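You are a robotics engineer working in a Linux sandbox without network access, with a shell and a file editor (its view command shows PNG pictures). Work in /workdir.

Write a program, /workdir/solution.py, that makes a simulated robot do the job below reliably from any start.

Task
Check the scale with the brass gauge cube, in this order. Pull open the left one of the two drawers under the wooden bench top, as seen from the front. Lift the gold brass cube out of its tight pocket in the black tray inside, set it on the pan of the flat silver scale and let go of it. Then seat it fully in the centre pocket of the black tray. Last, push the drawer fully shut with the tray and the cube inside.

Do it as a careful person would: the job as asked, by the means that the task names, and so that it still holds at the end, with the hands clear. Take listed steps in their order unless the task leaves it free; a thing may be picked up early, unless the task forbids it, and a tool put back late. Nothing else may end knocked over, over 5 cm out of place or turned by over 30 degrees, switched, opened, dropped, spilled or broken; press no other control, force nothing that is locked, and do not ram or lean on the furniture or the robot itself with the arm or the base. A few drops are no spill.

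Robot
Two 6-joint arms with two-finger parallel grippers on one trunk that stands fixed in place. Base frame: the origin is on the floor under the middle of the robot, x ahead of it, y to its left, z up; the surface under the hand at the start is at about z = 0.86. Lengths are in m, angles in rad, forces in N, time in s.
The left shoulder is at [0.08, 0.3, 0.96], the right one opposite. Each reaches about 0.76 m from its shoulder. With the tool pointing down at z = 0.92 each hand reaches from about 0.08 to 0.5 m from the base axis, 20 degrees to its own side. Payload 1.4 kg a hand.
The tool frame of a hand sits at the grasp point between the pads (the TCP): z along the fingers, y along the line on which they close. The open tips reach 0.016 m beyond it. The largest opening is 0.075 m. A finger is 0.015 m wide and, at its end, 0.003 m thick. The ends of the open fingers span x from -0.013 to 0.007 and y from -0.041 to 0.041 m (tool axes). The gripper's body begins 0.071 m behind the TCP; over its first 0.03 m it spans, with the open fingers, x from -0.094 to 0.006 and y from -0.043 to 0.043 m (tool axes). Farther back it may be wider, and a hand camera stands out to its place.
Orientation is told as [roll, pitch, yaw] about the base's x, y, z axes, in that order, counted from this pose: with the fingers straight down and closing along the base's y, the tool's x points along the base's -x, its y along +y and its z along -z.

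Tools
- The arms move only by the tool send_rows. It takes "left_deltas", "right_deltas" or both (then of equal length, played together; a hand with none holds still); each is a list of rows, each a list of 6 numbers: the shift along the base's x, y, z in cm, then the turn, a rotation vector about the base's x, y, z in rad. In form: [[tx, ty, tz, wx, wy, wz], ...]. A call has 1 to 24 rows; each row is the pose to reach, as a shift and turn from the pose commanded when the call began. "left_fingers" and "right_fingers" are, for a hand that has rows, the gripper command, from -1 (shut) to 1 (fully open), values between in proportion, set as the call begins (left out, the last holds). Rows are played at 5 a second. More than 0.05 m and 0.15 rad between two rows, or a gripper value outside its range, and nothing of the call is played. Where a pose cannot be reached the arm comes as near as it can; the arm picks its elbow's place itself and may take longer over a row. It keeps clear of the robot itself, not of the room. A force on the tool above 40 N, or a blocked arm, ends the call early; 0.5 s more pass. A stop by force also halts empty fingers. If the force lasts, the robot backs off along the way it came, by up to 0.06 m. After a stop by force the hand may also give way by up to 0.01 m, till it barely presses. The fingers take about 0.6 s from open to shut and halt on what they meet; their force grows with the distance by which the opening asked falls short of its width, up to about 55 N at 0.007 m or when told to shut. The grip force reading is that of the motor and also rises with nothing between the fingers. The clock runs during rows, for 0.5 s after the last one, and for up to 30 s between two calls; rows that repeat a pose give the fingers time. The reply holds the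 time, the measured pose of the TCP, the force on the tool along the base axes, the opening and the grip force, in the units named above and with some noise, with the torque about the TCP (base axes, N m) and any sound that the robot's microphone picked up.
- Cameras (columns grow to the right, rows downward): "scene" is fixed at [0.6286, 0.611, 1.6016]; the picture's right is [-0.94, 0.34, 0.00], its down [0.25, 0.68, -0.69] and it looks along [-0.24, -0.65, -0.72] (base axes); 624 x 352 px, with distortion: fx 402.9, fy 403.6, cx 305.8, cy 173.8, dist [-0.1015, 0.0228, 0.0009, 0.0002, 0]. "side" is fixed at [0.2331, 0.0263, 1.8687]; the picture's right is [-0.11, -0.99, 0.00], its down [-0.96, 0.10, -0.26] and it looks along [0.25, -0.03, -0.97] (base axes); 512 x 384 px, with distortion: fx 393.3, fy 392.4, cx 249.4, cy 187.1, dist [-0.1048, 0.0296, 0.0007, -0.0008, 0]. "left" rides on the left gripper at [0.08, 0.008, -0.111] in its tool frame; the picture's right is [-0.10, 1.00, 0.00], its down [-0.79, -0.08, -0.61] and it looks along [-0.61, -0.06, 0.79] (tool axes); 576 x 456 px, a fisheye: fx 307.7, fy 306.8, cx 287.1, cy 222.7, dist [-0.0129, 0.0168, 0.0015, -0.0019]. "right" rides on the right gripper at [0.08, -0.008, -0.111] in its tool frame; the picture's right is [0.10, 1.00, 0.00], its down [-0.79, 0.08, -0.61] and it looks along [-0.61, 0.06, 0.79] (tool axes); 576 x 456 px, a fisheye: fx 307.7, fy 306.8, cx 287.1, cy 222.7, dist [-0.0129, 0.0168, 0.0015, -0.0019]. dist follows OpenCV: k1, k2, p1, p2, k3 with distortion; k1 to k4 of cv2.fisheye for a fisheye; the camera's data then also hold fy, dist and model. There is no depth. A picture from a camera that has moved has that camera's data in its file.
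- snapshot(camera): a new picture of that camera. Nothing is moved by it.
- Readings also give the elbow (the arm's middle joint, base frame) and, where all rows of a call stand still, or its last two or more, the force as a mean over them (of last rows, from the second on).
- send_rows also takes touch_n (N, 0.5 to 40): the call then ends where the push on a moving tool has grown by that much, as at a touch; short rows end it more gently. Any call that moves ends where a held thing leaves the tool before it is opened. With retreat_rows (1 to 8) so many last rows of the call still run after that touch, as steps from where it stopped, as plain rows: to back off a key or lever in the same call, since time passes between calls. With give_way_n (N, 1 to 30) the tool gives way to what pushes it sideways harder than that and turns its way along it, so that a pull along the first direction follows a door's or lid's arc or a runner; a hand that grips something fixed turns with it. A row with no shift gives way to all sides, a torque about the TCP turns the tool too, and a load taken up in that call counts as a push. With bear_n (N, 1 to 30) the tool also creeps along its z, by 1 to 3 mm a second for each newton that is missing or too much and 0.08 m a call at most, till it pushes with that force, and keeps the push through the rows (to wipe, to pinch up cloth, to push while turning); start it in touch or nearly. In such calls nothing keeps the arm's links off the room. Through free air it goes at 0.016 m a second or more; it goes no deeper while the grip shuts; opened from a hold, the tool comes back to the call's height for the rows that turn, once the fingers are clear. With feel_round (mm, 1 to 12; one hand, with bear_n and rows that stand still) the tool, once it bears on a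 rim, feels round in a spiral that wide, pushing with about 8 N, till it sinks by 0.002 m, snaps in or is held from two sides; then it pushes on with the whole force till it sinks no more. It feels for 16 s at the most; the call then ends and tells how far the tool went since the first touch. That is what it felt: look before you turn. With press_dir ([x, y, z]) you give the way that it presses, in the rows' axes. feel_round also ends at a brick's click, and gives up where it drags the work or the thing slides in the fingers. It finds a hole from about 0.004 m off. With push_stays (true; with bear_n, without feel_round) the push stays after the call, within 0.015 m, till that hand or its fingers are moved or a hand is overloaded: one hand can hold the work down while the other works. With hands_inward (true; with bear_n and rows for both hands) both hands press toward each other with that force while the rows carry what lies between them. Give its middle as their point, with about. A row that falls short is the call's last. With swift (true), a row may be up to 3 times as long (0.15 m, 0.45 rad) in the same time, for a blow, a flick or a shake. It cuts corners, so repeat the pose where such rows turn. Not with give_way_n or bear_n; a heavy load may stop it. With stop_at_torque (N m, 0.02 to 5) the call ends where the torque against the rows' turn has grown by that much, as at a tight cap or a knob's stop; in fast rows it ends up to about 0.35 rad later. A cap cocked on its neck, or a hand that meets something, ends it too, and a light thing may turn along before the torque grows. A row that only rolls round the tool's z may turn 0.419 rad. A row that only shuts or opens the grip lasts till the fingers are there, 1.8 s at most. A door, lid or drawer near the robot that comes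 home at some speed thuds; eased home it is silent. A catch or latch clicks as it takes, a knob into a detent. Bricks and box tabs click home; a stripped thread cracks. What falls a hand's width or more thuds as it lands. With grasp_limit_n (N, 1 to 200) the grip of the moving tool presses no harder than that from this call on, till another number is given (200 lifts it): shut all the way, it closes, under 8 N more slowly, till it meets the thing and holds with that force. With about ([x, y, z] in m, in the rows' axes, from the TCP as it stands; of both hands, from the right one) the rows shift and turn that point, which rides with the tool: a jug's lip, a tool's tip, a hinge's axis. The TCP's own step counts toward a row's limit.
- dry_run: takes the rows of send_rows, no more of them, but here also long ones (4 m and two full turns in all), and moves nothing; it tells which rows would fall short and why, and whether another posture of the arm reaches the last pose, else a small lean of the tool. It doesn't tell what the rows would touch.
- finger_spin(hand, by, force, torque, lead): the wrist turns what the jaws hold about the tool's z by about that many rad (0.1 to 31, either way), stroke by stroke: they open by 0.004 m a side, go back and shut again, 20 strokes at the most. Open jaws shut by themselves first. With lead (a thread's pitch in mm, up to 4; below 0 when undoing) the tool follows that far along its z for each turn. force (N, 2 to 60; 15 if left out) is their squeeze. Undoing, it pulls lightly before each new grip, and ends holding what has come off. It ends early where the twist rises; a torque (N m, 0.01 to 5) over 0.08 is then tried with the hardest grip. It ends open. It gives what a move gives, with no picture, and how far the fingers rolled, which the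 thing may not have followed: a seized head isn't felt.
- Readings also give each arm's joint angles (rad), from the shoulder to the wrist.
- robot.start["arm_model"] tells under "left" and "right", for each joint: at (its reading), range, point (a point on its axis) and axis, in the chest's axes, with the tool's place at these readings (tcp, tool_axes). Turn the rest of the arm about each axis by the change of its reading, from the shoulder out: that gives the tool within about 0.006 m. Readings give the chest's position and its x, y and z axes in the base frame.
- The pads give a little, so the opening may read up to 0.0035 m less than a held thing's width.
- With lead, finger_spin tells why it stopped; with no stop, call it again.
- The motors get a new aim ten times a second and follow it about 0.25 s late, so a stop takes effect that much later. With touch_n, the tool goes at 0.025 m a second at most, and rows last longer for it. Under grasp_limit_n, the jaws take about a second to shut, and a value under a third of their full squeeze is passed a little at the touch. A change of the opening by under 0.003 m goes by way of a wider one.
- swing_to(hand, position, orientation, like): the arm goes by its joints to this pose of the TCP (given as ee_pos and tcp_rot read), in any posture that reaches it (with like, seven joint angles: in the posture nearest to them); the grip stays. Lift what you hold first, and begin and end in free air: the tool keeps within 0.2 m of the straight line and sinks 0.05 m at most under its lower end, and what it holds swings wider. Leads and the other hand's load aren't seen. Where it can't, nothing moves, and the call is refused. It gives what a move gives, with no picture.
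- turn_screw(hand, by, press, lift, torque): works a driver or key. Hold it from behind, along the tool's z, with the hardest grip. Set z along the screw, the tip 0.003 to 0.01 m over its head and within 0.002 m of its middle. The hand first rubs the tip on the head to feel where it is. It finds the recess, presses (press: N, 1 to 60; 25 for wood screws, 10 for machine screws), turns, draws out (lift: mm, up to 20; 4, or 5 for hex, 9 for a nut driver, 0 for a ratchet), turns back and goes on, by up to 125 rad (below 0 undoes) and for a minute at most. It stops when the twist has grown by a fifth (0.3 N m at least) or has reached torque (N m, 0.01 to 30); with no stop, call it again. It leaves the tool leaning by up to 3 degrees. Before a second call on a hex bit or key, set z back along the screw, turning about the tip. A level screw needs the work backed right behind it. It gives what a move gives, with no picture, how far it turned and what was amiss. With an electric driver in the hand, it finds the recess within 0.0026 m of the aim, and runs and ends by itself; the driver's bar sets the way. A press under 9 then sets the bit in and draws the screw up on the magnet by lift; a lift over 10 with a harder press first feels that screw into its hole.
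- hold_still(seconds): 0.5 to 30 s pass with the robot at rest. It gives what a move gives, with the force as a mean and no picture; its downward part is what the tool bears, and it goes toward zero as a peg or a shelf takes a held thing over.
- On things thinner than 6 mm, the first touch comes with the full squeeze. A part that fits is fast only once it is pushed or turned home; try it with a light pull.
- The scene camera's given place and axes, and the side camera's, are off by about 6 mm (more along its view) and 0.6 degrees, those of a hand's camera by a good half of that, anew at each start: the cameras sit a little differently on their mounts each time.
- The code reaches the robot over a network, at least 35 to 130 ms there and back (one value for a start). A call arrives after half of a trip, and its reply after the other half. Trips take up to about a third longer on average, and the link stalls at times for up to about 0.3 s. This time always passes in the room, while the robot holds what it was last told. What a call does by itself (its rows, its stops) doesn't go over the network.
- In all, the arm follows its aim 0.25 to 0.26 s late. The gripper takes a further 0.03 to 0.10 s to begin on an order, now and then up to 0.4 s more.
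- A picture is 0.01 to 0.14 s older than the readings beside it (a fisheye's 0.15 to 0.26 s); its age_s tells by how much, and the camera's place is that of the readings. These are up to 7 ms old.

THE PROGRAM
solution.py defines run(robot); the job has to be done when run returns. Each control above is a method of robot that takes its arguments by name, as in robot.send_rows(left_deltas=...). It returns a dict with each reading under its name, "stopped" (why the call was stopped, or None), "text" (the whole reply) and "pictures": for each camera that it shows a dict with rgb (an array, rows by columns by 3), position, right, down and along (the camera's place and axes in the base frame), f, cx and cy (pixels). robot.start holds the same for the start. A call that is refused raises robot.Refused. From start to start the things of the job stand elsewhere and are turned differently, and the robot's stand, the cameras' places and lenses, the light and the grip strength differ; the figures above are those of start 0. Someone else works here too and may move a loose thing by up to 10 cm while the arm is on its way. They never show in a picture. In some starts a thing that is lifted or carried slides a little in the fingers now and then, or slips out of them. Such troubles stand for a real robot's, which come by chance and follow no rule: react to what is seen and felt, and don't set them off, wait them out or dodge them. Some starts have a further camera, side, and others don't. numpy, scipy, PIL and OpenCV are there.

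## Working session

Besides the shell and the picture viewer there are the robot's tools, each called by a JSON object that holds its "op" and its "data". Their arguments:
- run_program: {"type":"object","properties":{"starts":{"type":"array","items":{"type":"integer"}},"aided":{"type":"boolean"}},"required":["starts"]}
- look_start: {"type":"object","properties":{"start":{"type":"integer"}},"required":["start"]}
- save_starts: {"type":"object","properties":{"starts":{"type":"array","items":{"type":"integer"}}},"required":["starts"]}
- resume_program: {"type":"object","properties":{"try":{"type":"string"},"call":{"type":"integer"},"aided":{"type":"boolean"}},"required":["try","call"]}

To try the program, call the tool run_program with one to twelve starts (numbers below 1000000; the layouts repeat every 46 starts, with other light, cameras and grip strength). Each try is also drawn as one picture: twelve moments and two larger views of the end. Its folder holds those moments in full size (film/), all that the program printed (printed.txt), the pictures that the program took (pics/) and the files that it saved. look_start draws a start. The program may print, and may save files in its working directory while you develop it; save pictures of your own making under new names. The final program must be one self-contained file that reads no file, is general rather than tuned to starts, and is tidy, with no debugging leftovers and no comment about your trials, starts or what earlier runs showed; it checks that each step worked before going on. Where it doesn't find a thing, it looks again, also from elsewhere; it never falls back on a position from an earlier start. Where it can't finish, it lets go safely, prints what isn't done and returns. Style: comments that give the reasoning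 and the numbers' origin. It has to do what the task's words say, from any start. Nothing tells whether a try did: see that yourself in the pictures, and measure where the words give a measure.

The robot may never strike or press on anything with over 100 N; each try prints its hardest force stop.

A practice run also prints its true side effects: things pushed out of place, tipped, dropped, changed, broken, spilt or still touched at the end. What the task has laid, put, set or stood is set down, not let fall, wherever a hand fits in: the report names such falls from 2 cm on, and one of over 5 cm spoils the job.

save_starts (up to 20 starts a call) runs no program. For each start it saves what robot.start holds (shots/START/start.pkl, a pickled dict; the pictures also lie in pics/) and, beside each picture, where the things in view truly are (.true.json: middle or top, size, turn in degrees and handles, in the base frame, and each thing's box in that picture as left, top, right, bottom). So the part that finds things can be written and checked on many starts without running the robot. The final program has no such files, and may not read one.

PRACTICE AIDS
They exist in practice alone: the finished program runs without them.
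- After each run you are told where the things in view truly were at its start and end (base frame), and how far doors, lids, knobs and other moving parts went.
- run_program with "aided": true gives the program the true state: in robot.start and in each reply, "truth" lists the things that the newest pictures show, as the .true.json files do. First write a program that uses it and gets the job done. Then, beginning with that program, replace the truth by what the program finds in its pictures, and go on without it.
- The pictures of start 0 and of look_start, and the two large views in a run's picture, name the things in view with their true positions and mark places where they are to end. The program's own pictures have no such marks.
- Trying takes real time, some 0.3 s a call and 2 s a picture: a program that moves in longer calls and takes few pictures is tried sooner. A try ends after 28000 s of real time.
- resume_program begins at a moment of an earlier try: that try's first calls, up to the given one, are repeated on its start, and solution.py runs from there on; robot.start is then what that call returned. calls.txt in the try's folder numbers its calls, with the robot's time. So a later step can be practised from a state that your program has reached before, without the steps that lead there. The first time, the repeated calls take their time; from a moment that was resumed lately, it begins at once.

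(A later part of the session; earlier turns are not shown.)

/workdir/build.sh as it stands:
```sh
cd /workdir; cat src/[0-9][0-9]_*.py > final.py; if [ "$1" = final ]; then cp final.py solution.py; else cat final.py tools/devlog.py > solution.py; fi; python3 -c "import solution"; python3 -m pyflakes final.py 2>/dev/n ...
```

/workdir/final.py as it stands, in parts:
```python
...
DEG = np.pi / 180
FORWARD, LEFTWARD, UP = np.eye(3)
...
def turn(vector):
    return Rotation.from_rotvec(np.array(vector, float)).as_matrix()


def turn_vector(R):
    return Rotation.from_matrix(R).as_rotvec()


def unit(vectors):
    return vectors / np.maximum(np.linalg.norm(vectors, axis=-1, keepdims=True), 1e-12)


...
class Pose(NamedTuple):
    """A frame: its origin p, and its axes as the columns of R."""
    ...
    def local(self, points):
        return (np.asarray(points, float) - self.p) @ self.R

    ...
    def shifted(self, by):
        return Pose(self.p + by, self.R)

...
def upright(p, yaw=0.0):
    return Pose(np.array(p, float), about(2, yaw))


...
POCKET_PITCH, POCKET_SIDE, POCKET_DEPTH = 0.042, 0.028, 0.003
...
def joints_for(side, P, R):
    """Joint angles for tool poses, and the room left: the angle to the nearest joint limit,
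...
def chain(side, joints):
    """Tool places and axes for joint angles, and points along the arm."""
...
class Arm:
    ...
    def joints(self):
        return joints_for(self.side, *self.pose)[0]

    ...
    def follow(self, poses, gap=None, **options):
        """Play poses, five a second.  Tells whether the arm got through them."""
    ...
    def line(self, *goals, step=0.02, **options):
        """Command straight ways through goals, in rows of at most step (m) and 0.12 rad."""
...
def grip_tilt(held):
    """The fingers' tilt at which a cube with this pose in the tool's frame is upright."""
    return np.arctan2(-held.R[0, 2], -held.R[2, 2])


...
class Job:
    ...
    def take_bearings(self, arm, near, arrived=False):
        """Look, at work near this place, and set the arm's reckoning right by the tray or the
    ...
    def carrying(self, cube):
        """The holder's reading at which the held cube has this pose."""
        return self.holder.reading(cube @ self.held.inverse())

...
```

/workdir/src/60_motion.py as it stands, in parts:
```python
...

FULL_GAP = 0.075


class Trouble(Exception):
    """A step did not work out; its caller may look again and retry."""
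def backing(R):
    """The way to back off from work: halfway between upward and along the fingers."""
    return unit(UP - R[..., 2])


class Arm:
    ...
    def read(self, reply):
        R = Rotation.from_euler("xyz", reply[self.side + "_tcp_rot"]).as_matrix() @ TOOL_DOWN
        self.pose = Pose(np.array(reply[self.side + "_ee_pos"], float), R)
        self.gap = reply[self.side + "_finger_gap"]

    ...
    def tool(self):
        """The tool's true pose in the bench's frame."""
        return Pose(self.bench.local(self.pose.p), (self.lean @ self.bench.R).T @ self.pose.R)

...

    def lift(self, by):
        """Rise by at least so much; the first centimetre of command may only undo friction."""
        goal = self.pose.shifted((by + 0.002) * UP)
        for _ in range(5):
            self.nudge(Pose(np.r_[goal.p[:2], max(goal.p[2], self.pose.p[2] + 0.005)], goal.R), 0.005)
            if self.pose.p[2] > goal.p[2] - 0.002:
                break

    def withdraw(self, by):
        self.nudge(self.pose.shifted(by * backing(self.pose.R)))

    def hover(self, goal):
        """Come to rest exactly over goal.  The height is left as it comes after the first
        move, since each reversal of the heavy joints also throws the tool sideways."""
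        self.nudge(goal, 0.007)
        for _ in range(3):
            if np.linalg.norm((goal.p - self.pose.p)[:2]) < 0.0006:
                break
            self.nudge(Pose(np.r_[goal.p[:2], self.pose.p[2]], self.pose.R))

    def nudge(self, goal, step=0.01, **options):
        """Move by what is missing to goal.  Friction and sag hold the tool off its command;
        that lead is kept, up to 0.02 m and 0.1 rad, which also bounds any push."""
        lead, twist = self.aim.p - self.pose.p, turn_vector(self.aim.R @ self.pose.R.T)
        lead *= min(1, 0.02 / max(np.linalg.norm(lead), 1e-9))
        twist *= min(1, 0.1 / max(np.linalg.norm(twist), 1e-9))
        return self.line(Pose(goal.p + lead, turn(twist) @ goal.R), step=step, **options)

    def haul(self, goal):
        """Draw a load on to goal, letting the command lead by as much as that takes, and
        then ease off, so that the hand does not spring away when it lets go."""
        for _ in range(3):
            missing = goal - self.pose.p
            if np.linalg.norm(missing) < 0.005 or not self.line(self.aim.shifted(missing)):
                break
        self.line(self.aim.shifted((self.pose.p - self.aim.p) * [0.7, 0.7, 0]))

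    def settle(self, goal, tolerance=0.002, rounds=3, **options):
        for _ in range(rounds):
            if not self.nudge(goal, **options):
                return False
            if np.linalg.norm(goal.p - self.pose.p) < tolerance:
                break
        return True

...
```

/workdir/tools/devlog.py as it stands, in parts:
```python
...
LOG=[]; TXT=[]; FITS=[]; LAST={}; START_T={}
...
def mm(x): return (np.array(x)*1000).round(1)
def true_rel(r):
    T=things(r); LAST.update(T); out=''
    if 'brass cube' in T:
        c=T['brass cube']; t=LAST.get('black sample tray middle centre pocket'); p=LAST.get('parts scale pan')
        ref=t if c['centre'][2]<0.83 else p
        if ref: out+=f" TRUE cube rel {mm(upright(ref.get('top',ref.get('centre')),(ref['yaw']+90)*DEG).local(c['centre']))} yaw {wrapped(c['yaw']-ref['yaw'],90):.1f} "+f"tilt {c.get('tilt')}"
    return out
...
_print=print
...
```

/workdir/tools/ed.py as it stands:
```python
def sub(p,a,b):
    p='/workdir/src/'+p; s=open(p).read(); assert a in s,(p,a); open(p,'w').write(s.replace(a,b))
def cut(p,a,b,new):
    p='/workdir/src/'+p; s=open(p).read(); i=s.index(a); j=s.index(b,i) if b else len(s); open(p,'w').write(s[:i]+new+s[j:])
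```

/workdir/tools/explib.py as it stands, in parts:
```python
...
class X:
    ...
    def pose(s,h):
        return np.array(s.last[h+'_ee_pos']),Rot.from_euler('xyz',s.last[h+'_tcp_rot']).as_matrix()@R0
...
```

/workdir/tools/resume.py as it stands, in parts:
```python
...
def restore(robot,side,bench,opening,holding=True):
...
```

```bash
cd /workdir && cat tools/devlog.py tools/resume.py tools/ed.py tools/lib.py tools/ev.py tools/st.py tools/ov.py; ls tools runs
```

```text
# ---- development only ----
import pickle, inspect, traceback
LOG=[]; TXT=[]; FITS=[]; LAST={}; START_T={}
def note(*a): TXT.append(' '.join(str(x) for x in a))
np.set_printoptions(precision=4,suppress=True,linewidth=250)
def things(r): return {x['name']:x for x in r.get('truth',[])}
def mm(x): return (np.array(x)*1000).round(1)
def true_rel(r):
    T=things(r); LAST.update(T); out=''
    if 'brass cube' in T:
        c=T['brass cube']; t=LAST.get('black sample tray middle centre pocket'); p=LAST.get('parts scale pan')
        ref=t if c['centre'][2]<0.83 else p
        if ref: out+=f" TRUE cube rel {mm(upright(ref.get('top',ref.get('centre')),(ref['yaw']+90)*DEG).local(c['centre']))} yaw {wrapped(c['yaw']-ref['yaw'],90):.1f} "+f"tilt {c.get('tilt')}"
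    return out
class Spy:
    def __init__(s,robot): s.r=robot; s.start=robot.start; s.Refused=robot.Refused; s.n=0; s.last=robot.start; LAST.update(things(robot.start)); START_T.update(things(robot.start)); LOG.append(('start','',0,None,robot.start))
    def __getattr__(s,name):
        f=getattr(s.r,name)
        def g(**kw):
            r=f(**kw); s.n+=1; st=[]; fr=inspect.currentframe().f_back
            while fr and fr.f_code.co_name!='persist': st.append(fr.f_code.co_name); fr=fr.f_back
            tag='<'.join([x for x in st if x not in('g','run','<module>','<lambda>','follow','line','swing','look','w','move_cube','nudge')][:3])
            if name=='snapshot':
                LOG.append((tag,kw['camera'],s.n,s.last,r)); note(f'#{s.n} snap {kw["camera"]} {tag}'+true_rel(r))
            elif name!='dry_run':
                s.last=r; sd='left' if 'left_deltas' in kw or kw.get('hand')=='left' else 'right'; LAST.update(things(r))
                extra=[l for l in r['text'].split('\n') if not l.startswith(('left_','right_','chest','time_s','truth')) and 'joints allow' not in l and 'stops so far' not in l]
                rows=kw.get(sd+'_deltas',[[0]*6]); LOG.append((tag,sd,s.n,kw,r))
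                note(f'#{s.n} t={r["time_s"]} {sd[0]} {tag} n={len(rows)} d={np.round(np.array(rows[-1][:3])*10,1)} p={r[sd+"_ee_pos"]} F={r[sd+"_ft_force"]} gap={r[sd+"_finger_gap"]}/{r[sd+"_grip_force"]}',r['stopped'] or '',extra or '')
            return r
        return g
def _wrap_fit(name):
    f=globals()[name]
    def w(view,*a):
        t0=view.tool; r=f(view,*a); FITS.append((LOG[-1][2],name,a,r,t0,view.tool)); return r
    globals()[name]=w
for _n in ('find_tray','find_scale','find_cube','register_drawer','register_top','register_front','register_handle','register_left_end','register_roughly'): _wrap_fit(_n)
def true_bench():
    d=START_T.get('left inspection bench drawer')
    if d is None: return None
    h=np.array(d['handles'][0] if not isinstance(d['handles'][0],dict) else d['handles'][0]['centre'],float); a=np.array(d['axis'],float)
    return upright([h[0],h[1],0],np.arctan2(-a[1],-a[0]))
def _wrap_job():
    tb,sc,lk,sh,sv,bg,sb=Job.take_bearings,Job.spot_cube,Job.look,Job.sight_handle,Job.survey,Job.best_grip,Job.survey_bench
    def rel(job,cube):
        ref=job.room.tray.pose if cube.p[2]<0.83 else job.room.scale.pose and job.room.scale.pose@upright(PAN_MIDDLE)
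        if ref is None: return str(mm(cube.p))
        q=ref.inverse()@cube
        return f'{mm(q.p+(UP*POCKET_DEPTH if cube.p[2]<0.83 else 0))} yaw {wrapped(q.yaw,np.pi/2)/DEG:.1f} lean {(q.R[:2,2]/DEG).round(1)}'
    def err(arm):
        B=true_bench()
        return '' if B is None else f'err {mm(arm.tool.p-B.local(arm.pose.p)).round()} yaw {(arm.bench.yaw-B.yaw)/DEG:.1f} lean {(turn_vector(arm.lean)/DEG).round(1)}'
    def w(job,arm,near,arrived=False):
        b=arm.bench; v,d=tb(job,arm,near,arrived)
        note('   bearings drift',mm(arm.bench.p-b.p),'lean',(turn_vector(arm.lean)/DEG).round(1),{.001:'',.005:'LOW',.01:'UNSEEN'}[d],('held '+rel(job,v.tool@job.held)) if job.holder else ''); return v,d
    Job.take_bearings=w
    def w(job,*a):
        c=sc(job,*a); note('   spot',c and rel(job,c)); return c
    Job.spot_cube=w
    def w(job,arm):
        h=job.held; v=lk(job,arm)
        if arm is job.holder and h is not job.held:
            note('   in hand',mm(job.held.p),'tilt',round(np.arctan2(-job.held.R[0,2],-job.held.R[2,2])/DEG,1),'change',mm(job.held.p-h.p),(turn_vector(h.R.T@job.held.R)/DEG).round(1),'')
        return v
    Job.look=w
    def w(job,arm,span):
        r=sh(job,arm,span); note('   handle',err(arm)); return r
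    Job.sight_handle=w
    def w(job):
        sb(job); note('   bench',err(job.arms[0]))
    Job.survey_bench=w
    def w(job,*a):
        sv(job,*a); R=job.room; note('   survey opening',round(R.opening,3),'true',LAST.get('left inspection bench drawer',{}).get('now'),'tray',R.tray.pose and (mm(R.tray.pose.p[:2]),round(R.tray.pose.yaw/DEG)),'scale',R.scale.pose and mm(R.scale.pose.p[:2]),[err(x) for x in job.arms if not x.parked])
    Job.survey=w
    def w(job,weighed):
        r=bg(job,weighed); note(f'   grip cost {r[0]:.1f} {r[1].side} heading {wrapped(r[2])/DEG:.0f} tilt {r[3]/DEG:.0f} opening {job.room.opening:.3f}'); return r
    Job.best_grip=w
_wrap_job()
def _plain(x):
    if isinstance(x,Pose): return ('Pose',x.p,x.R)
    if isinstance(x,(tuple,list)): return [_plain(y) for y in x]
    return x
def save():
    pickle.dump(LOG,open('log.pkl','wb')); pickle.dump(_plain(FITS),open('fits.pkl','wb')); open('log.txt','w').write('\n'.join(TXT)+'\n')
_print=print
def print(*a):
    note('PRINT',*a)
    if not str(a[0]).startswith('Done') or 'shut' in a[0]: _print(f'#{LOG[-1][2]}',*a)
_run=run
def run(robot):
    try: _run(Spy(robot))
    except Exception: note(traceback.format_exc()); raise
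    finally: save()

# experiment helper: rebuild a Job from the truth in a resumed try
def restore(robot,side,bench,opening,holding=True):
    r=robot.hold_still(seconds=0.5); pics={}
    for sd in SIGN:
        s=robot.snapshot(camera=sd); pics.update(s['pictures'])
        if sd==side: TT=things(s)
    r=dict(r); r['pictures']=pics; robot.start=r
    job=Job(robot); arm=job.arms[list(SIGN).index(side)]
    for a in job.arms: a.bench=bench
    job.room.opening=opening
    q=TT['black sample tray middle centre pocket']
    job.room.tray.put(bench.inverse()@upright(q['top'],(q['yaw']+90)*DEG))
    job.room.scale.put(upright((.124,-.184,0)))
    v=arm.look(); seen=find_tray(v,job.room.tray.pose,0.14); v.refer_to(squared(seen,job.room.tray.pose)@job.room.tray.pose.inverse()); arm.adopt(v.tool)
    c=TT['brass cube']; heading=np.arctan2(*(-v.tool.R[:,1][[0,1]]*[-1,1]))
    heading=np.arctan2(v.tool.R[1,1],v.tool.R[0,1])-np.pi/2
    cube=upright(bench.local(c['centre']),heading)
    if holding:
        h=v.tool.inverse()@cube; job.holder,job.held=arm,Pose(h.p,pointing(0,grip_tilt(h)).T)
    place=squared(pocket(job.room.tray.pose),cube)
    return job,arm,place
def tell(job,arm,place,tag=''):
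    v,_=job.take_bearings(arm,place.p); r=LOG[-1][4]; q=things(r).get('black sample tray middle centre pocket',{})
    _print(tag,true_rel(r)[15:],'tray',q.get('top'),q.get('yaw'),'est',mm(place.local((v.tool@job.held).p)) if job.holder else '')
    return v
def sub(p,a,b):
    p='/workdir/src/'+p; s=open(p).read(); assert a in s,(p,a); open(p,'w').write(s.replace(a,b))
def cut(p,a,b,new):
    p='/workdir/src/'+p; s=open(p).read(); i=s.index(a); j=s.index(b,i) if b else len(s); open(p,'w').write(s[:i]+new+s[j:])
import sys,glob,pickle; sys.path.insert(0,'/workdir/tools')
exec(''.join(open(f).read() for f in sorted(glob.glob('/workdir/src/[0-9][0-9]_*.py'))))
from mont import mont
np.set_printoptions(precision=4,suppress=True,linewidth=200)
def load(run): return pickle.load(open(f'/workdir/runs/{run}/log.pkl','rb'))
def pics(run): return [(t,s,p,R,list(r['pictures'].values())[0],r) for t,s,p,R,r in load(run) if r.get('pictures')]
def big(v,k=2,gamma=0.6,mask=True):
    im=cv2.resize(v.rgb[...,::-1],None,fx=k,fy=k,interpolation=cv2.INTER_CUBIC); im=(np.clip(im/255.,0,1)**gamma*255).astype('uint8').copy()
    if mask:
        m=cv2.resize(v.free,None,fx=k,fy=k,interpolation=cv2.INTER_NEAREST).astype('uint8'); cv2.drawContours(im,cv2.findContours(m,cv2.RETR_LIST,cv2.CHAIN_APPROX_NONE)[0],-1,(255,0,255),1)
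    return im
def dots(im,v,P,col=(0,255,0),k=2,r=1):
    for p in v.project(P).reshape(-1,2):
        if p[0]>-900: cv2.circle(im,tuple(((p*k+(k-1)/2)*16).astype(int)),int(r*16),col,-1,cv2.LINE_AA,4)
def wire(im,v,pose,lo,hi,col=(0,255,0),k=2):
    C=corners(lo,hi)
    for i in range(8):
        for j in range(i):
            if bin(i^j).count('1')==1:
                uv=v.project(pose.place(np.linspace(C[i],C[j],40)))
                for p,q in zip(uv,uv[1:]):
                    if p[0]>-900 and q[0]>-900: cv2.line(im,tuple(((p*k+(k-1)/2)*16).astype(int)),tuple(((q*k+(k-1)/2)*16).astype(int)),col,1,cv2.LINE_AA,4)
def T(r): return {x['name']:x for x in r['truth']}
def unplain(x):
    if isinstance(x,(tuple,list)):
        if len(x)==3 and isinstance(x[0],str) and x[0]=='Pose': return Pose(x[1],x[2])
        return [unplain(y) for y in x]
    return x
def fits(run): return unplain(pickle.load(open(f'/workdir/runs/{run}/fits.pkl','rb')))
def snaps(run):
    out={}; L=load(run); s0=L[0][4]
    mount={sd:Arm.camera_pose(s0['pictures'][sd]).inverse()@Pose(np.array(s0[sd+'_ee_pos']),Rotation.from_euler('xyz',s0[sd+'_tcp_rot']).as_matrix()@TOOL_DOWN) for sd in SIGN}
    for t,sd,n,last,r in L:
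        if t!='start' and r.get('pictures'):
            if sd in SIGN:
                tool=Arm.camera_pose(r['pictures'][sd])@mount[sd]
                out[n]=(t,lambda r=r,sd=sd,tool=tool,last=last: View(r['pictures'][sd],tool,last[sd+'_finger_gap']),r)
            else: out[n]=(t,lambda r=r,sd=sd: View(r['pictures'][sd]),r)
    return out
def refer(v,tool): v.refer_to(v.tool@tool.inverse())
def overlay(run,n,k=2,crop=None,gamma=.7,S=None):
    S=S or snaps(run); v=S[n][1](); im=big(v,k,gamma); c=None
    for m,name,a,r,t0,t1 in fits(run):
        if m!=n or r is None: continue
        refer(v,t1)
        if name=='find_tray':
            wire(im,v,r,(-.068,-.068,-.011),(.068,.068,0),(0,255,0),k); wire(im,v,r,(-.014,-.014,0),(.014,.014,0),(0,255,255),k)
        if name=='find_scale': wire(im,v,r,(-.11,-.085,0),(.11,.085,0),(0,255,0),k)
        if name=='find_cube': wire(im,v,r,[-CUBE/2]*3,[CUBE/2]*3,(255,0,0),k); c=v.project(r.p)
        if name=='register_front': dots(im,v,front_edges(v.eye)[:,:3],(0,255,0),k)
        if name=='register_handle': wire(im,v,ORIGIN,(0,-.064,.752),(.037,.064,.764),(0,0,255),k)
        if name=='register_drawer':
            for lo,hi in DRAWER: wire(im,v,upright(-r*FORWARD),lo,hi,(0,160,255),k)
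        if name in('register_top','register_left_end'): wire(im,v,ORIGIN,*BENCH[0],(0,0,255),k)
    if crop:
        c=np.clip(c if c is not None else (288,200),crop,(576-crop,456-crop)).astype(int)*k; im=im[c[1]-crop*k:c[1]+crop*k,c[0]-crop*k:c[0]+crop*k].copy()
    cv2.putText(im,f'{run[4:]} #{n}',(4,20),0,.7,(0,255,255),2)
    return im
import sys,re
for run in sys.argv[1:]:
    print('==',run); n=0; last=None; seen={}
    for l in open(f'/workdir/runs/{run}/log.txt'):
        m=re.match(r'#(\d+) ',l)
        if m: n=int(m.group(1))
        l=re.sub(r'\s+',' ',l).replace('[ ','[').replace(', ',' ').replace('array','').strip()
        if m:
            if 'stopped' in l or 'leaves' in l or 'heard' in l or 'out of reach' in l: print(re.sub(r' n=\d+ d=\[[^]]*\]| t=[\d.]+|\(the readings.*','',l)[:190])
        elif l.startswith(('handle','bench','survey','grip cost','PRINT','Trace')) and l!=last and seen.setdefault(l[:22],0)<4: print(n,l[:200]); last=l; seen[l[:22]]+=1
import sys,re
run=sys.argv[1]; a=int(sys.argv[2]); b=int(sys.argv[3]); n=0; line=''
for l in open(f'/workdir/runs/{run}/log.txt'):
    m=re.match(r'#(\d+) ',l)
    if m: n=int(m.group(1))
    if not a<=n<=b: continue
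    l=re.sub(r'\s+',' ',l).replace('[ ','[').replace(' ]',']').replace(', ',' ').replace('. ',' ').replace('.]',']').strip()
    if m and ' snap ' in l:
        print(line); tag=l.split()[3].replace('take_bearings<','').split('<')[0]; line=f'{n} {tag[:5]} '+(l.split('cube rel ')[1].replace('yaw ','y').replace('tilt ','t') if 'cube rel' in l else '')
    elif m:
        if 'stopped' in l: line+=' STOP'
        if ' grip<' in l: line+=' G'+re.search(r'gap=0.0(\d+)',l+'0').group(1) if 'gap=0.0/' not in l else ' G0'
    elif l.startswith('bearings'):
        line+=' | '+(' '.join(w for w in('LOW','UNSEEN') if w in l))+(l.split('held')[1].replace('yaw ','y').replace('lean ','') if 'held' in l else '')
    elif l.startswith('in hand'): line+=' | slip '+l.split('change ')[1].replace('-0 ','0 ').replace('-0]','0]').replace(' [0 0 0]','')
    elif l.startswith('spot'): line+=' '+l.replace('yaw ','y').replace('lean ','')
    elif l.startswith(('PRINT','grip cost')): line+=' '+l
print(line)
import sys
exec(open('/workdir/tools/lib.py').read())
run=sys.argv[1]; S=snaps(run); crop=int(sys.argv[2]); ns=[int(x) for x in sys.argv[3:]]
k=(1 if len(ns)>2 else 2) if not crop else max(1,round(220/crop))
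ims=[overlay(run,n,k,crop or None,S=S) for n in ns]
h=max(i.shape[0] for i in ims); w=max(i.shape[1] for i in ims)
ims=[cv2.copyMakeBorder(i,0,h-i.shape[0],0,w-i.shape[1],0) for i in ims]
c=min(len(ims),3 if not crop else 4)
while len(ims)%c: ims.append(np.zeros_like(ims[0]))
cv2.imwrite('/tmp/ov.png',np.vstack([np.hstack(ims[i:i+c]) for i in range(0,len(ims),c)]))
runs:
004_start1
005_start1
006_start2
007_start6
008_start0
008_start15
008_start20
008_start7
009_start10
009_start11
009_start2
009_start3
009_start4
009_start5
010_start11
010_start15
010_start28
011_start2
012_start11
012_start2
012_start3
012_start5
013_start2
013_start3
014_start0
014_start11
014_start15
014_start2
014_start28
014_start3
014_start5
014_start7
015_start5
015_start7
016_start7
017_start7

tools:
cam.py
cubeset.py
devlog.py
ed.py
ev.py
explib.py
kin.py
lay.py
lib.py
mkset.py
mont.py
ov.py
plot.py
resume.py
sh.py
st.py
t_bench.py
t_cube.py
t_err.py
t_handle.py
t_lead.py
t_plan.py
t_reg.py
t_scale.py
t_tray.py
truth.py
wire.py
```

```bash
cd /workdir && cat runs/016_start7/printed.txt | head -70; grep -v "^   " runs/016_start7/log.txt | cut -c1-210 | sed -n 8,50p; cat /tmp/exp.py | head -50
```

```text
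start [-4.  -1.1 15. ] yaw 1.0 tilt 3 tray [0.548, 0.184, 0.715] -91.0 est [-3.9 -1.1  2.5]
 slide [-3.  -1.1 15. ] yaw 1.0 tilt 3 tray [0.548, 0.184, 0.715] -91.0 est [-3.6 -1.3  2.4]
 slide [ 0. -1. 13.] yaw 1.0 tilt 3 tray [0.548, 0.184, 0.715] -91.0 est [-0.2 -1.5  0.8]
start [-2. -1. 15.] yaw 1.0 tilt 2 tray [0.546, 0.184, 0.715] -91.0 est [-2.9 -1.8  2.5]
 slide [-2. -2. 15.] yaw 1.0 tilt 2 tray [0.546, 0.184, 0.715] -91.0 est [-2.7 -1.8  2.4]
 slide [-2. -2. 15.] yaw 1.0 tilt 2 tray [0.547, 0.184, 0.715] -91.0 est [-2.3 -1.8  2.4]
 slide [ 2. -1. 13.] yaw 0.0 tilt 2 tray [0.548, 0.183, 0.715] -91.0 est [ 1.1 -1.8  0.6]
start [-1.1  7.  16. ] yaw 1.0 tilt 2 tray [0.548, 0.183, 0.715] -91.0 est [-1.3  6.   3.4]
 slide [ 6.9  5.1 16. ] yaw 1.0 tilt 1 tray [0.548, 0.183, 0.715] -91.0 est [6.3 4.4 3.2]
 slide [ 6.9  5.1 16. ] yaw 1.0 tilt 1 tray [0.548, 0.183, 0.715] -91.0 est [6.2 4.3 3.1]
 slide [ 5.9  5.1 16. ] yaw 1.0 tilt 2 tray [0.548, 0.183, 0.715] -91.0 est [5.9 4.  3.1]
 slide [ 5.9  4.1 16. ] yaw 1.0 tilt 3 tray [0.548, 0.183, 0.715] -91.0 est [5.5 3.6 3.4]
 slide [ 5.   2.1 16. ] yaw 1.0 tilt 4 tray [0.548, 0.183, 0.715] -91.0 est [4.2 1.9 3.4]
 slide [ 1. -1. 15.] yaw 0.0 tilt 4 tray [0.548, 0.182, 0.715] -90.0 est [ 0.5 -1.9  2.1]
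 slide [ 1. -1. 14.] yaw 0.0 tilt 5 tray [0.548, 0.182, 0.715] -90.0 est [ 0.4 -1.9  1.9]
 slide [ 1. -1. 14.] yaw 0.0 tilt 5 tray [0.548, 0.182, 0.715] -90.0 est [ 0.2 -1.9  1.9]
start [ 0. -2. 13.] yaw 0.0 tilt 1 tray [0.537, 0.18, 0.715] -91.0 est [ 0.3 -1.6  0.8]
#8 t=196.4 l _run<_run_code<_run_module_as_main n=5 d=[3.7 1.2 0. ] p=[0.5479, 0.1845, 0.7368] F=[-7.2, 0.6, 3.7] gap=0.0247/36.6  
#9 snap left take_bearings<tell<_run TRUE cube rel [ 0. -1. 13.] yaw 1.0 tilt 3
#10 t=198.7 l lift<_run<_run_code n=3 d=[ 0.  0. 10.] p=[0.5492, 0.1845, 0.7383] F=[-10.2, 1.4, 2.5] gap=0.0247/36.4  
#11 t=199.8 l lift<_run<_run_code n=2 d=[-1.9 -0.1  8.6] p=[0.5481, 0.1836, 0.7377] F=[-1.0, 0.0, 0.6] gap=0.0247/36.3  
#12 t=200.8 l lift<_run<_run_code n=2 d=[-0.8  0.8  9.2] p=[0.5439, 0.1856, 0.7403] F=[-7.3, 1.1, -1.3] gap=0.0247/35.8  
#13 t=201.7 l lift<_run<_run_code n=1 d=[ 3.2 -1.1  2.3] p=[0.5456, 0.1861, 0.7429] F=[5.8, -2.0, -3.5] gap=0.0247/36.1  
#14 t=202.5 l lift<_run<_run_code n=1 d=[ 1.2 -1.4  0.8] p=[0.5467, 0.1848, 0.742] F=[6.6, -1.4, -3.3] gap=0.0247/35.7  
#15 snap left take_bearings<steer<_run TRUE cube rel [ 1.  0. 17.] yaw 1.0 tilt 4
#16 t=204.5 l hover<steer<_run n=1 d=[-4.6 -3.5 -2.8] p=[0.5418, 0.1832, 0.7404] F=[9.2, -1.7, -3.5] gap=0.0247/36.3  
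#17 t=205.3 l hover<steer<_run n=1 d=[-0.1 -1.5 -5. ] p=[0.5428, 0.1829, 0.7399] F=[1.7, 0.6, -0.4] gap=0.0247/36.3  
#18 t=206.2 l hover<steer<_run n=1 d=[-0.5 -1.8 -0.8] p=[0.5431, 0.1815, 0.7399] F=[12.5, -1.8, -2.4] gap=0.0247/36.2  
#19 t=207.0 l hover<steer<_run n=1 d=[-0.7 -0.5 -0.1] p=[0.5429, 0.1815, 0.7397] F=[7.1, -1.9, -2.0] gap=0.0247/36.0  
#20 t=208.9 l press<_run<_run_code n=6 d=[0. 0. 0.] p=[0.543, 0.1816, 0.7388] F=[5.2, -0.8, 2.9] gap=0.0247/36.5  
#21 snap left take_bearings<tell<_run TRUE cube rel [-2. -1. 15.] yaw 1.0 tilt 2
#22 t=211.5 l _run<_run_code<_run_module_as_main n=5 d=[2.9 1.7 0. ] p=[0.5433, 0.1818, 0.7385] F=[-8.3, 1.9, 4.2] gap=0.0247/36.1  
#23 snap left take_bearings<tell<_run TRUE cube rel [-2. -2. 15.] yaw 1.0 tilt 2
#24 t=214.2 l _run<_run_code<_run_module_as_main n=5 d=[2.7 1.8 0. ] p=[0.5442, 0.1827, 0.7384] F=[-8.0, 2.5, 5.1] gap=0.0247/36.2  
#25 snap left take_bearings<tell<_run TRUE cube rel [-2. -2. 15.] yaw 1.0 tilt 2
#26 t=217.0 l _run<_run_code<_run_module_as_main n=5 d=[2.3 1.8 0. ] p=[0.5491, 0.1829, 0.7367] F=[0.3, 0.2, 2.5] gap=0.0247/35.7  
#27 snap left take_bearings<tell<_run TRUE cube rel [ 2. -1. 13.] yaw 0.0 tilt 2
#28 t=219.4 l lift<_run<_run_code n=3 d=[ 0.  0. 10.] p=[0.5491, 0.1835, 0.737] F=[-5.3, 0.2, 2.1] gap=0.0247/36.8  
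#29 t=220.5 l lift<_run<_run_code n=2 d=[-0.2 -0.3  9.4] p=[0.5492, 0.1834, 0.7377] F=[5.5, -1.1, -2.5] gap=0.0247/36.4  
#30 t=221.6 l lift<_run<_run_code n=2 d=[-0.3 -0.2  8.7] p=[0.5475, 0.1826, 0.739] F=[12.1, -1.4, -4.6] gap=0.0247/36.1  
#31 t=222.5 l lift<_run<_run_code n=1 d=[1.1 0.6 1.6] p=[0.5483, 0.1835, 0.7413] F=[6.6, -2.4, -3.3] gap=0.0247/36.4  
#32 t=223.3 l lift<_run<_run_code n=1 d=[ 0.3 -0.2 -0. ] p=[0.5481, 0.1832, 0.7416] F=[1.2, 0.1, -2.8] gap=0.0247/36.2  
#33 snap left take_bearings<steer<_run TRUE cube rel [ 0. -1. 17.] yaw 0.0 tilt 2
#34 t=225.5 l hover<steer<_run n=2 d=[-1.3  7.6 -1.4] p=[0.5475, 0.1885, 0.7408] F=[6.6, -2.7, -3.4] gap=0.0247/36.3  
#35 t=226.4 l hover<steer<_run n=1 d=[-0.8  1.7 -4.2] p=[0.5474, 0.189, 0.7405] F=[9.0, -2.2, -1.2] gap=0.0247/37.3  
#36 t=227.2 l hover<steer<_run n=1 d=[-0.5  1.5 -0.5] p=[0.5474, 0.1898, 0.7407] F=[6.1, -3.0, -2.2] gap=0.0247/36.6  
#37 t=228.1 l hover<steer<_run n=1 d=[-0.5  0.8  0. ] p=[0.5467, 0.1918, 0.7405] F=[9.9, -2.6, -2.8] gap=0.0247/36.1  
#38 t=229.9 l press<_run<_run_code n=6 d=[0. 0. 0.] p=[0.5467, 0.1917, 0.7397] F=[6.9, -1.9, 2.6] gap=0.0247/36.3  
#39 snap left take_bearings<tell<_run TRUE cube rel [-1.1  7.  16. ] yaw 1.0 tilt 2
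#40 t=232.6 l _run<_run_code<_run_module_as_main n=5 d=[ 1.2 -6.   0. ] p=[0.5535, 0.1884, 0.7391] F=[-2.6, 0.9, 3.2] gap=0.0247/35.9  
#41 snap left take_bearings<tell<_run TRUE cube rel [ 6.9  5.1 16. ] yaw 1.0 tilt 1
#42 t=235.4 l _run<_run_code<_run_module_as_main n=5 d=[-6.3 -4.3  0. ] p=[0.5529, 0.1871, 0.7387] F=[8.9, -0.5, 5.2] gap=0.0247/36.9  
#43 snap left take_bearings<tell<_run TRUE cube rel [ 6.9  5.1 16. ] yaw 1.0 tilt 1
#44 t=238.2 l _run<_run_code<_run_module_as_main n=5 d=[-6.3 -4.1  0. ] p=[0.5521, 0.1861, 0.7385] F=[5.3, 0.1, 6.2] gap=0.0247/35.9  
#45 snap left take_bearings<tell<_run TRUE cube rel [ 5.9  5.1 16. ] yaw 1.0 tilt 2
#46 t=241.0 l _run<_run_code<_run_module_as_main n=5 d=[-6.  -3.9  0. ] p=[0.5513, 0.1852, 0.7386] F=[5.7, 1.7, 5.5] gap=0.0247/36.0  
#47 snap left take_bearings<tell<_run TRUE cube rel [ 5.9  4.1 16. ] yaw 1.0 tilt 3
#48 t=243.7 l _run<_run_code<_run_module_as_main n=5 d=[-5.5 -3.5  0. ] p=[0.5494, 0.1835, 0.7383] F=[3.9, 1.0, 5.1] gap=0.0247/36.6  
#49 snap left take_bearings<tell<_run TRUE cube rel [ 5.   2.1 16. ] yaw 1.0 tilt 4
#50 t=246.5 l _run<_run_code<_run_module_as_main n=5 d=[-4.2 -1.8  0. ] p=[0.5458, 0.1789, 0.737] F=[5.8, 1.3, 6.1] gap=0.0247/36.6  
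def _run(robot):
    job,arm,place=restore(robot,SIDE,BENCH0,OPENING)
    arm.lift(0.02)
    for trial,(sx,sy) in enumerate([(1,1),(-1,1),(1,-1),(-1,-1)]):
        d=np.array([sx,sy,0.]); c=(d-UP)*CUBE/2
        touching=place@pivoted(c,turn(np.cross(UP,d)*10*DEG))
        def tell2(tag):
            v,_=job.take_bearings(arm,place.p); r=LOG[-1][4]; q=things(r).get('black sample tray middle centre pocket',{})
            _print(tag,true_rel(r)[15:],'tray',q.get('top'),q.get('yaw'),'corner',mm((place.local((v.tool@job.held).place(c))-c)*[sx,sy,1]))
        entry=touching.shifted(place.R@d*-0.004)
        job.steer(entry,0.025); job.steer(entry,0.012)
        arm.press(-UP,3); tell2(f'{sx},{sy} touch')
        X,Y=(arm.bench.R@place.R*d).T[:2]
        path=[X*s for s in np.linspace(0,.012,6)[1:]]+[X*.012+Y*s for s in np.linspace(0,.012,6)[1:]]
        arm.follow([arm.aim.shifted(s) for s in path+path[-1:]*2],bear_n=3,press_dir=[0,0,-1]); arm.aim=arm.pose
        tell2('  drawn')
        arm.grip(WORK_GAP,6); job.holder=None; arm.withdraw(0.03); arm.withdraw(0.05)
        v,doubt=job.take_bearings(arm,place.p); r=LOG[-1][4]; q=things(r).get('black sample tray middle centre pocket',{})
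        _print('  RESULT',true_rel(r)[15:],'tray',q.get('top'),q.get('yaw'))
        job.room.cube=job.spot_cube(v,place,0.025,6*DEG,doubt)
        job.best_grip=lambda w:(0,arm,place.yaw,TILT*DEG); job.pick(True)
```

```bash
cd /workdir && cat > /tmp/exp.py <<'EOF'
def _run(robot):
    job,arm,place=restore(robot,'left',upright((.676,.334,0)),.4219)
    arm.line(arm.aim.shifted(0.05*UP))
    home=arm.aim; rng=np.random.default_rng(1)
    def res(): return 1000*(joints_for(arm.side,*arm.aim)[0]-arm.joints), mm(arm.aim.p-arm.pose.p)
    def dither(amp,pattern,low=0.15):
        q=joints_for(arm.side,*arm.aim)[0]; s=np.array([1,1,-1,1,1,1.]); n=22
        a=amp*np.linspace(1,low,n)*np.resize(pattern,n)
        P,R,_=chain(arm.side,q+np.r_[a,0][:,None]*s); P0,R0,_=chain(arm.side,q)
        base=arm.aim
        arm.follow([Pose(base.p+p-P0,r@R0.T@base.R) for p,r in zip(P,R)])
    for name,amp,pat in (('none',0,0),('alt30',0.03,[1,-1]),('four25',0.025,[1,1,-1,-1]),('alt50',0.05,[1,-1])):
        J=[];C=[]
        for k in range(6):
            goal=home.shifted(rng.uniform(-.005,.005,3)); arm.line(goal.shifted(unit(rng.normal(size=3))*0.02),goal,step=0.007)
            if amp: dither(amp,pat)
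            j,c=res(); J.append(j); C.append(c)
        _print(name,'joint mean',np.mean(J,0).round(1),'sd',np.std(J,0).round(1),'| cart mean',np.mean(C,0).round(1),'sd',np.std(C,0).round(1))
EOF
sh build.sh; cat final.py tools/devlog.py tools/resume.py /tmp/exp.py > solution.py
```

```text
(no output)
```

{"op": "resume_program", "data": {"try": "014_start7", "call": 116, "aided": true}}

```text
start 7: the program crashed; ended at 292 s after 37 calls; force stops 0; side effects: brass cube is still touched; picture: runs/018_start7/film.png
truly, at the start (base frame, m): left inspection bench drawer middle [0.869, 0.334, 0.737], slid to 0.0 (shut 0.0, open 0.445); parts scale pan top [0.818, 0.15, 0.878], turned -90.0 degrees; hand brush middle [0.73, -0.28, 0.899], turned -87.0 degrees
truly, at the end (base frame, m): left inspection bench drawer middle [0.449, 0.334, 0.737], slid to 0.4208 (shut 0.0, open 0.445); brass cube middle [0.538, 0.182, 0.755], turned 0.0 degrees; parts scale pan top [0.818, 0.15, 0.878], turned -90.0 degrees; black sample tray middle centre pocket top [0.548, 0.184, 0.715], turned -91.0 degrees; black sample tray middle [0.548, 0.184, 0.712], turned -91.0 degrees; steel cube middle [0.506, 0.226, 0.727], turned -91.0 degrees; plastic cube middle [0.59, 0.225, 0.727], turned -91.0 degrees; parts scale tare button middle [0.714, 0.095, 0.879], slid to -0.0 (shut 0.0, open 0.002); parts scale middle [0.8, 0.15, 0.869], turned -90.0 degrees; blue cube tray middle [0.79, 0.4, 0.865], turned -90.0 degrees
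truly, parts that move: left inspection bench drawer slides from 0 (shut) to 445 (open) mm: 0 at the start, 0 to 420.8 on the way, 420.8 at the end; parts scale tare button slides from 0 (shut) to 2 (open) mm: -0 at the start, -0 to -0 on the way, -0 at the end
none joint mean [ -2.5 -26.1 -21.6  31.8   0.5   1. ] sd [ 1.9 12.8  8.5  3.   0.4  2.5] | cart mean [ 2.7 -1.9 17.9] sd [2.1 1.  5.3]
alt30 joint mean [  0.7 -26.7 -24.4  31.3  -2.   -2.7] sd [1.  3.4 6.2 4.9 1.9 1.9] | cart mean [ 4.  -0.7 18.8] sd [1.2 0.6 2.8]
four25 joint mean [  0.6 -22.5 -28.1  35.1  -3.7  -2.5] sd [1.6 3.4 6.7 3.5 2.  2.1] | cart mean [ 3.4 -1.  17.8] sd [1.4 0.4 1.9]
Traceback (most recent call last):
  File "solution.py", line 1752, in run
    try: _run(Spy(robot))
         ~~~~^^^^^^^^^^^^
  File "solution.py", line 1796, in _run
    if amp: dither(amp,pat)
            ~~~~~~^^^^^^^^^
  File "solution.py", line 1791, in dither
    arm.follow([Pose(base.p+p-P0,r@R0.T@base.R) for p,r in zip(P,R)])
    ~~~~~~~~~~^^^^^^^^^^^^^^^^^^^^^^^^^^^^^^^^^^^^^^^^^^^^^^^^^^^^^^^
  File "solution.py", line 866, in follow
    raise Trouble(f"a move was refused ({refusal})") from None
<run_path>.Trouble: a move was refused (row 2 steps farther than a row can; nothing moved)
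```

```bash
cd /workdir && cp -r src src_v3 && cat > /tmp/e.py <<'EOF'
exec(open('/workdir/tools/ed.py').read())
cut('60_motion.py','    def lift(self, by):','    def haul(self','''    def lift(self, by):
        """Rise by at least so much; the first centimetres of command may only undo friction."""
        goal = self.pose.shifted(by * UP)
        for _ in range(5):
            self.nudge(Pose(np.r_[goal.p[:2], max(goal.p[2], self.pose.p[2] + 0.005)], goal.R), 0.005)
            if self.pose.p[2] > goal.p[2] - 0.001:
                break

    def withdraw(self, by):
        self.nudge(self.pose.shifted(by * backing(self.pose.R)))

    def descend(self, goal, step=0.002):
        """Come down to goal in short steps, each of which also makes up for what the last one
        missed sideways.  A joint that reverses throws the tool millimetres aside, and this way
        none does.  Tells whether it got there, rather than landing on something before."""
        while self.pose.p[2] > goal.p[2] + step / 2:
            before = self.pose.p[2]
            if not self.nudge(Pose(np.r_[goal.p[:2], before - step], goal.R)):
                raise Trouble(f"the {self.side} hand was stopped on its way down")
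            self.behind = max(self.behind + step - 1.5 * (before - self.pose.p[2]), 0)
            if self.behind > 0.005:
                return False
        return True

    def nudge(self, goal, step=0.01, **options):
        """Move by what is missing to goal.  Friction and sag hold the tool off its command;
        that lead is kept, within 0.022 m and 0.1 rad of the usual, which also bounds any push."""
        lead, twist = self.aim.p - self.pose.p - SAG, turn_vector(self.aim.R @ self.pose.R.T)
        lead *= min(1, 0.022 / max(np.linalg.norm(lead), 1e-9))
        twist *= min(1, 0.1 / max(np.linalg.norm(twist), 1e-9))
        return self.line(Pose(goal.p + SAG + lead, turn(twist) @ goal.R), step=step, **options)

''')
sub('60_motion.py','FULL_GAP = 0.075\n','FULL_GAP = 0.075\nSAG = 0.01 * UP  # the tool usually rests so far under its command\n')
EOF
python3 /tmp/e.py; cat > /tmp/exp.py <<'EOF'
def _run(robot):
    job,arm,place=restore(robot,'left',upright((.676,.334,0)),.4219)
    rng=np.random.default_rng(1)
    for trial in range(5):
        arm.lift(0.02); 
        arm.settle(arm.pose.shifted(np.r_[rng.uniform(-.008,.008,2),0]),0.01)
        target=place.shifted(POCKET_DEPTH*UP); line=''
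        for rise in (0.01,0.004,-0.008):
            v,_=job.take_bearings(arm,place.p); line+=true_rel(LOG[-1][4])[15:].replace('yaw ','y').replace('tilt ','t')+' est'+str(mm(place.local((v.tool@job.held).p)))+' |'
            arm.behind=-0.02 if rise==0.01 else 0
            goal=job.carrying(target.shifted(rise*UP)); tr=[]
            while arm.pose.p[2]>goal.p[2]+0.001:
                before=arm.pose.p[2]
                arm.nudge(Pose(np.r_[goal.p[:2],before-0.002],goal.R)); tr.append(mm(arm.pose.p-goal.p).tolist())
                arm.behind=max(arm.behind+0.002-1.5*(before-arm.pose.p[2]),min(arm.behind,0))
                if arm.behind>0.005: break
            if trial<2: _print('   ',' '.join('%.1f,%.1f,%.1f'%tuple(t) for t in tr))
        v,_=job.take_bearings(arm,place.p); line+=true_rel(LOG[-1][4])[15:].replace('yaw ','y').replace('tilt ','t')+' est'+str(mm(place.local((v.tool@job.held).p)))
        _print(' '.join(line.split()))
EOF
sh build.sh; cat final.py tools/devlog.py tools/resume.py /tmp/exp.py > solution.py
```

```text
(no output)
```

{"op": "resume_program", "data": {"try": "014_start7", "call": 116, "aided": true}}

```text
start 7: the program ran to its end; ended at 307 s after 124 calls; force stops 0; side effects: brass cube is still touched; picture: runs/019_start7/film.png
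truly, at the start (base frame, m): left inspection bench drawer middle [0.869, 0.334, 0.737], slid to 0.0 (shut 0.0, open 0.445); parts scale pan top [0.818, 0.15, 0.878], turned -90.0 degrees; hand brush middle [0.73, -0.28, 0.899], turned -87.0 degrees
truly, at the end (base frame, m): left inspection bench drawer middle [0.449, 0.334, 0.737], slid to 0.4208 (shut 0.0, open 0.445); brass cube middle [0.55, 0.185, 0.728], turned -1.0 degrees; parts scale pan top [0.818, 0.15, 0.878], turned -90.0 degrees; black sample tray middle centre pocket top [0.548, 0.184, 0.715], turned -91.0 degrees; black sample tray middle [0.548, 0.184, 0.712], turned -91.0 degrees; plastic cube middle [0.59, 0.225, 0.727], turned -91.0 degrees; steel cube middle [0.506, 0.226, 0.727], turned -91.0 degrees; parts scale tare button middle [0.714, 0.095, 0.879], slid to -0.0 (shut 0.0, open 0.002); parts scale middle [0.8, 0.15, 0.869], turned -90.0 degrees; blue cube tray middle [0.79, 0.4, 0.865], turned -90.0 degrees
truly, parts that move: left inspection bench drawer slides from 0 (shut) to 445 (open) mm: 0 at the start, 0 to 420.8 on the way, 420.8 at the end; parts scale tare button slides from 0 (shut) to 2 (open) mm: -0 at the start, -0 to -0 on the way, -0 at the end
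    1.1,0.4,18.6 2.8,-0.7,21.0 -0.1,0.5,17.0 -0.3,-0.0,16.7 0.2,0.1,16.8 0.9,-0.5,15.6 -1.4,0.3,10.0 -0.0,-0.1,9.3 1.0,0.1,6.0 -0.2,-0.3,4.6 -0.8,0.1,2.3 0.3,-0.8,1.4 0.6,0.1,1.2 -2.3,1.5,-4.9
    0.2,0.7,1.1 -0.3,0.7,-1.1
    1.8,0.0,8.9 1.5,-0.3,8.5 1.5,-0.4,8.6 1.3,-0.6,8.2 1.2,-0.3,8.0
[-1.1 3. 38. ] y1.0 t2 est[-1.8 3. 25.6] |[-1.1 3. 21. ] y1.0 t3 est[-1.6 2.3 9.1] |[-0. 1. 18.] y0.0 t3 est[-0. 1.2 5.6] |[ 2. 1. 16.] y0.0 t2 est[1.9 0.6 3.5]
    1.6,0.5,20.7 1.8,-1.9,20.4 0.4,0.1,18.4 0.3,0.2,17.8 0.9,-0.5,16.9 -1.2,1.6,11.5 -1.5,-0.1,10.7 -0.1,-0.1,8.2 0.5,-0.5,6.3 2.3,-0.6,4.5 -3.5,1.5,-1.4
    2.5,0.3,5.6 -0.7,0.4,1.7 -0.7,-0.1,1.4 0.8,-0.7,0.2
    -1.4,-0.1,6.3 -1.0,-0.3,6.0 -0.7,0.0,5.8 -0.5,0.1,5.7
[-3.1 4.9 37. ] y0.0 t2 est[-2.9 4.1 25.2] |[-3.1 2.9 23. ] y0.0 t4 est[-3.2 3. 11.1] |[ 2. 0. 20.] y0.0 t3 est[ 1.3 -0.2 7.7] |[-0. 1. 13.] y0.0 t3 est[-0.4 0.4 0.7]
[-2. 2. 36.] y0.0 t3 est[-2.6 1.3 23.4] |[-1. -0. 23.] y0.0 t3 est[-1.8 -0.1 11.1] |[ 0. 0. 18.] y0.0 t3 est[-0.5 -0.4 5.8] |[ 1. 0. 13.] y0.0 t3 est[ 0.4 -0.5 0.7]
[ 1. 0. 32.] y0.0 t4 est[ 1. -0.7 19.6] |[-5. 0.9 16. ] y0.0 t4 est[-5.6 0.7 3.5] |[-5. 0.9 16. ] y0.0 t4 est[-5.5 0.7 3.5] |[ 2. -1. 18.] y0.0 t2 est[ 2. -1.6 5.7]
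[ 5.1 -7.9 44. ] y0.0 t2 est[ 5.2 -7.7 31.5] |[-4. -0.1 21. ] y0.0 t4 est[-3.9 -0.9 8.5] |[ 1. -2. 24.] y0.0 t3 est[ 1. -2.3 11.5] |[ 2. 1. 13.] y0.0 t3 est[1.3 0.6 0.8]
```

```bash
cd /workdir && cat > /tmp/exp.py <<'EOF'
def lower(self,goal,rise,tr):
    behind=0
    for _ in range(30):
        now=self.joints; want=joints_for(self.side,*goal)[0]; ideal=want.copy(); want[2]=now[2]
        P=chain(self.side,want+1e-4*np.vstack([np.zeros(6),np.eye(6)[[0,1,3]]]))[0]; J=(P[1:]-P[0]).T/1e-4
        want[[0,1,3]]+=np.linalg.solve(J,goal.p-P[0])
        step=want-now; left=step[1]*-J[2,1]-rise
        miss=np.linalg.norm(J[:,0]*step[0]+J[:,2]*step[3])
        tr.append('%.1f/%.1f/%.1f'%(left*1000,miss*1000,(want-ideal)[3]/DEG))
        if left<0.002 and miss<0.0006: return True
        step[1]=np.clip(left,0,0.003)/-J[2,1] if left>=0.002 else 0
        q=joints_for(self.side,*self.aim)[0]; P2,R2,_=chain(self.side,q+step)
        self.follow([Pose(P2,R2)])
        behind=max(behind+(step[1]-1.5*(self.joints[1]-now[1]))*-J[2,1],0)
        if rise<0 and behind>0.012: return False
def _run(robot):
    job,arm,place=restore(robot,'left',upright((.676,.334,0)),.4219)
    rng=np.random.default_rng(1); _print('tilt',grip_tilt(job.held)/DEG,arm.joints)
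    for trial in range(6):
        arm.lift(0.02); 
        arm.settle(arm.pose.shifted(np.r_[rng.uniform(-.008,.008,2),0]),0.01)
        target=place.shifted(POCKET_DEPTH/2*UP); line=''
        job.take_bearings(arm,place.p)
        q=joints_for(arm.side,*job.carrying(target))[0]; q[1]-=0.045; arm.settle(Pose(*chain(arm.side,q)[:2]),0.003)
        for rise in (0.009,-0.008):
            v,_=job.take_bearings(arm,place.p); line+=true_rel(LOG[-1][4])[15:].replace('yaw ','y').replace('tilt ','t')+' est'+str(mm(place.local((v.tool@job.held).p)))+' |'
            tr=[]; lower(arm,job.carrying(target),rise,tr)
            if trial<2: _print('   ',' '.join(tr))
        v,_=job.take_bearings(arm,place.p); line+=true_rel(LOG[-1][4])[15:].replace('yaw ','y').replace('tilt ','t')+' est'+str(mm(place.local((v.tool@job.held).p)))
        _print(' '.join(line.split()))
EOF
cat final.py tools/devlog.py tools/resume.py /tmp/exp.py > solution.py
```

```text
(no output)
```

{"op": "resume_program", "data": {"try": "014_start7", "call": 116, "aided": true}}

```text
start 7: the program ran to its end; ended at 356 s after 173 calls; force stops 0; side effects: brass cube is still touched; picture: runs/020_start7/film.png
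truly, at the start (base frame, m): left inspection bench drawer middle [0.869, 0.334, 0.737], slid to 0.0 (shut 0.0, open 0.445); parts scale pan top [0.818, 0.15, 0.878], turned -90.0 degrees; hand brush middle [0.73, -0.28, 0.899], turned -87.0 degrees
truly, at the end (base frame, m): left inspection bench drawer middle [0.449, 0.334, 0.737], slid to 0.4209 (shut 0.0, open 0.445); brass cube middle [0.513, 0.193, 0.728], turned -1.0 degrees; parts scale pan top [0.818, 0.15, 0.878], turned -90.0 degrees; black sample tray middle centre pocket top [0.512, 0.193, 0.715], turned -91.0 degrees; black sample tray middle [0.512, 0.193, 0.712], turned -91.0 degrees; steel cube middle [0.472, 0.236, 0.727], turned -92.0 degrees; plastic cube middle [0.555, 0.233, 0.727], turned -92.0 degrees; parts scale tare button middle [0.714, 0.095, 0.879], slid to -0.0 (shut 0.0, open 0.002); parts scale middle [0.8, 0.15, 0.869], turned -90.0 degrees; blue cube tray middle [0.79, 0.4, 0.865], turned -90.0 degrees
truly, parts that move: left inspection bench drawer slides from 0 (shut) to 445 (open) mm: 0 at the start, 0 to 420.9 on the way, 420.9 at the end; parts scale tare button slides from 0 (shut) to 2 (open) mm: -0 at the start, -0 to -0 on the way, -0 at the end
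tilt 7.869957206270595 [-0.2179  1.2295  0.6072  0.9508  0.0062  0.2384]
    13.0/0.7/-2.5 11.5/1.0/-2.6 11.9/0.5/-2.6 10.5/0.1/-2.8 8.4/0.6/-2.7 5.1/0.6/-2.8 3.6/0.9/-2.5 -2.0/0.8/-2.5 -1.1/0.5/-2.1
    15.9/1.4/-1.2 14.1/0.1/-1.0 11.0/0.9/-0.1 9.8/1.3/-0.4 9.7/1.3/-0.9
[11. -0.8 37. ] y0.0 t1 est[10.8 -1. 25.3] |[ 4. 0.1 22. ] y0.0 t2 est[ 3.6 -0.3 9.8] |[ 3. 1.1 16. ] y0.0 t2 est[2.7 0.8 3.5]
    12.0/3.3/-1.9 11.2/2.1/-1.1 8.0/0.9/-1.0 5.5/0.5/-1.0 0.7/0.5/-1.9
    17.8/0.7/-0.3 14.5/0.3/0.3 14.0/0.9/0.5 12.1/0.6/0.8 7.1/0.3/0.9 6.9/0.3/0.9 6.5/0.1/1.3 6.7/1.0/1.2 6.5/0.5/1.1 6.5/0.3/1.2 6.2/0.3/1.9 6.1/0.4/1.9
[12. 1. 36.] y-1.0 t1 est[11.6 0.3 23.8] |[ 5. 0. 24.] y-1.0 t1 est[ 4.9 -0.3 11.4] |[ 0. 1. 13.] y0.0 t3 est[-0. 0.6 0.7]
[10.1 -3.8 37. ] y0.0 t0 est[ 9.2 -3.9 24.4] |[ 6. -1.9 25. ] y0.0 t1 est[ 5.2 -2. 12.1] |[ 1. 0. 13.] y0.0 t3 est[0.4 0.1 0.6]
[11. -0.8 35. ] y0.0 t1 est[10.5 -1.2 23.2] |[ 4. -0.9 23. ] y0.0 t3 est[ 3.4 -1.2 10.7] |[ 1. 1. 13.] y0.0 t4 est[1. 0.7 1. ]
[ 8.1 -3.9 33. ] y0.0 t1 est[ 7.9 -4.1 19.6] |[ 5.1 -2.9 26. ] y-1.0 t2 est[ 5.2 -3.2 13.6] |[-0. 1. 13.] y0.0 t4 est[0. 1.1 1. ]
[11. -0.8 32. ] y0.0 t1 est[10.1 -0.8 20.3] |[ 6. -1.9 24. ] y-1.0 t2 est[ 5.7 -1.6 11.7] |[ 1. 0. 13.] y0.0 t4 est[0.3 0.3 1. ]
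```

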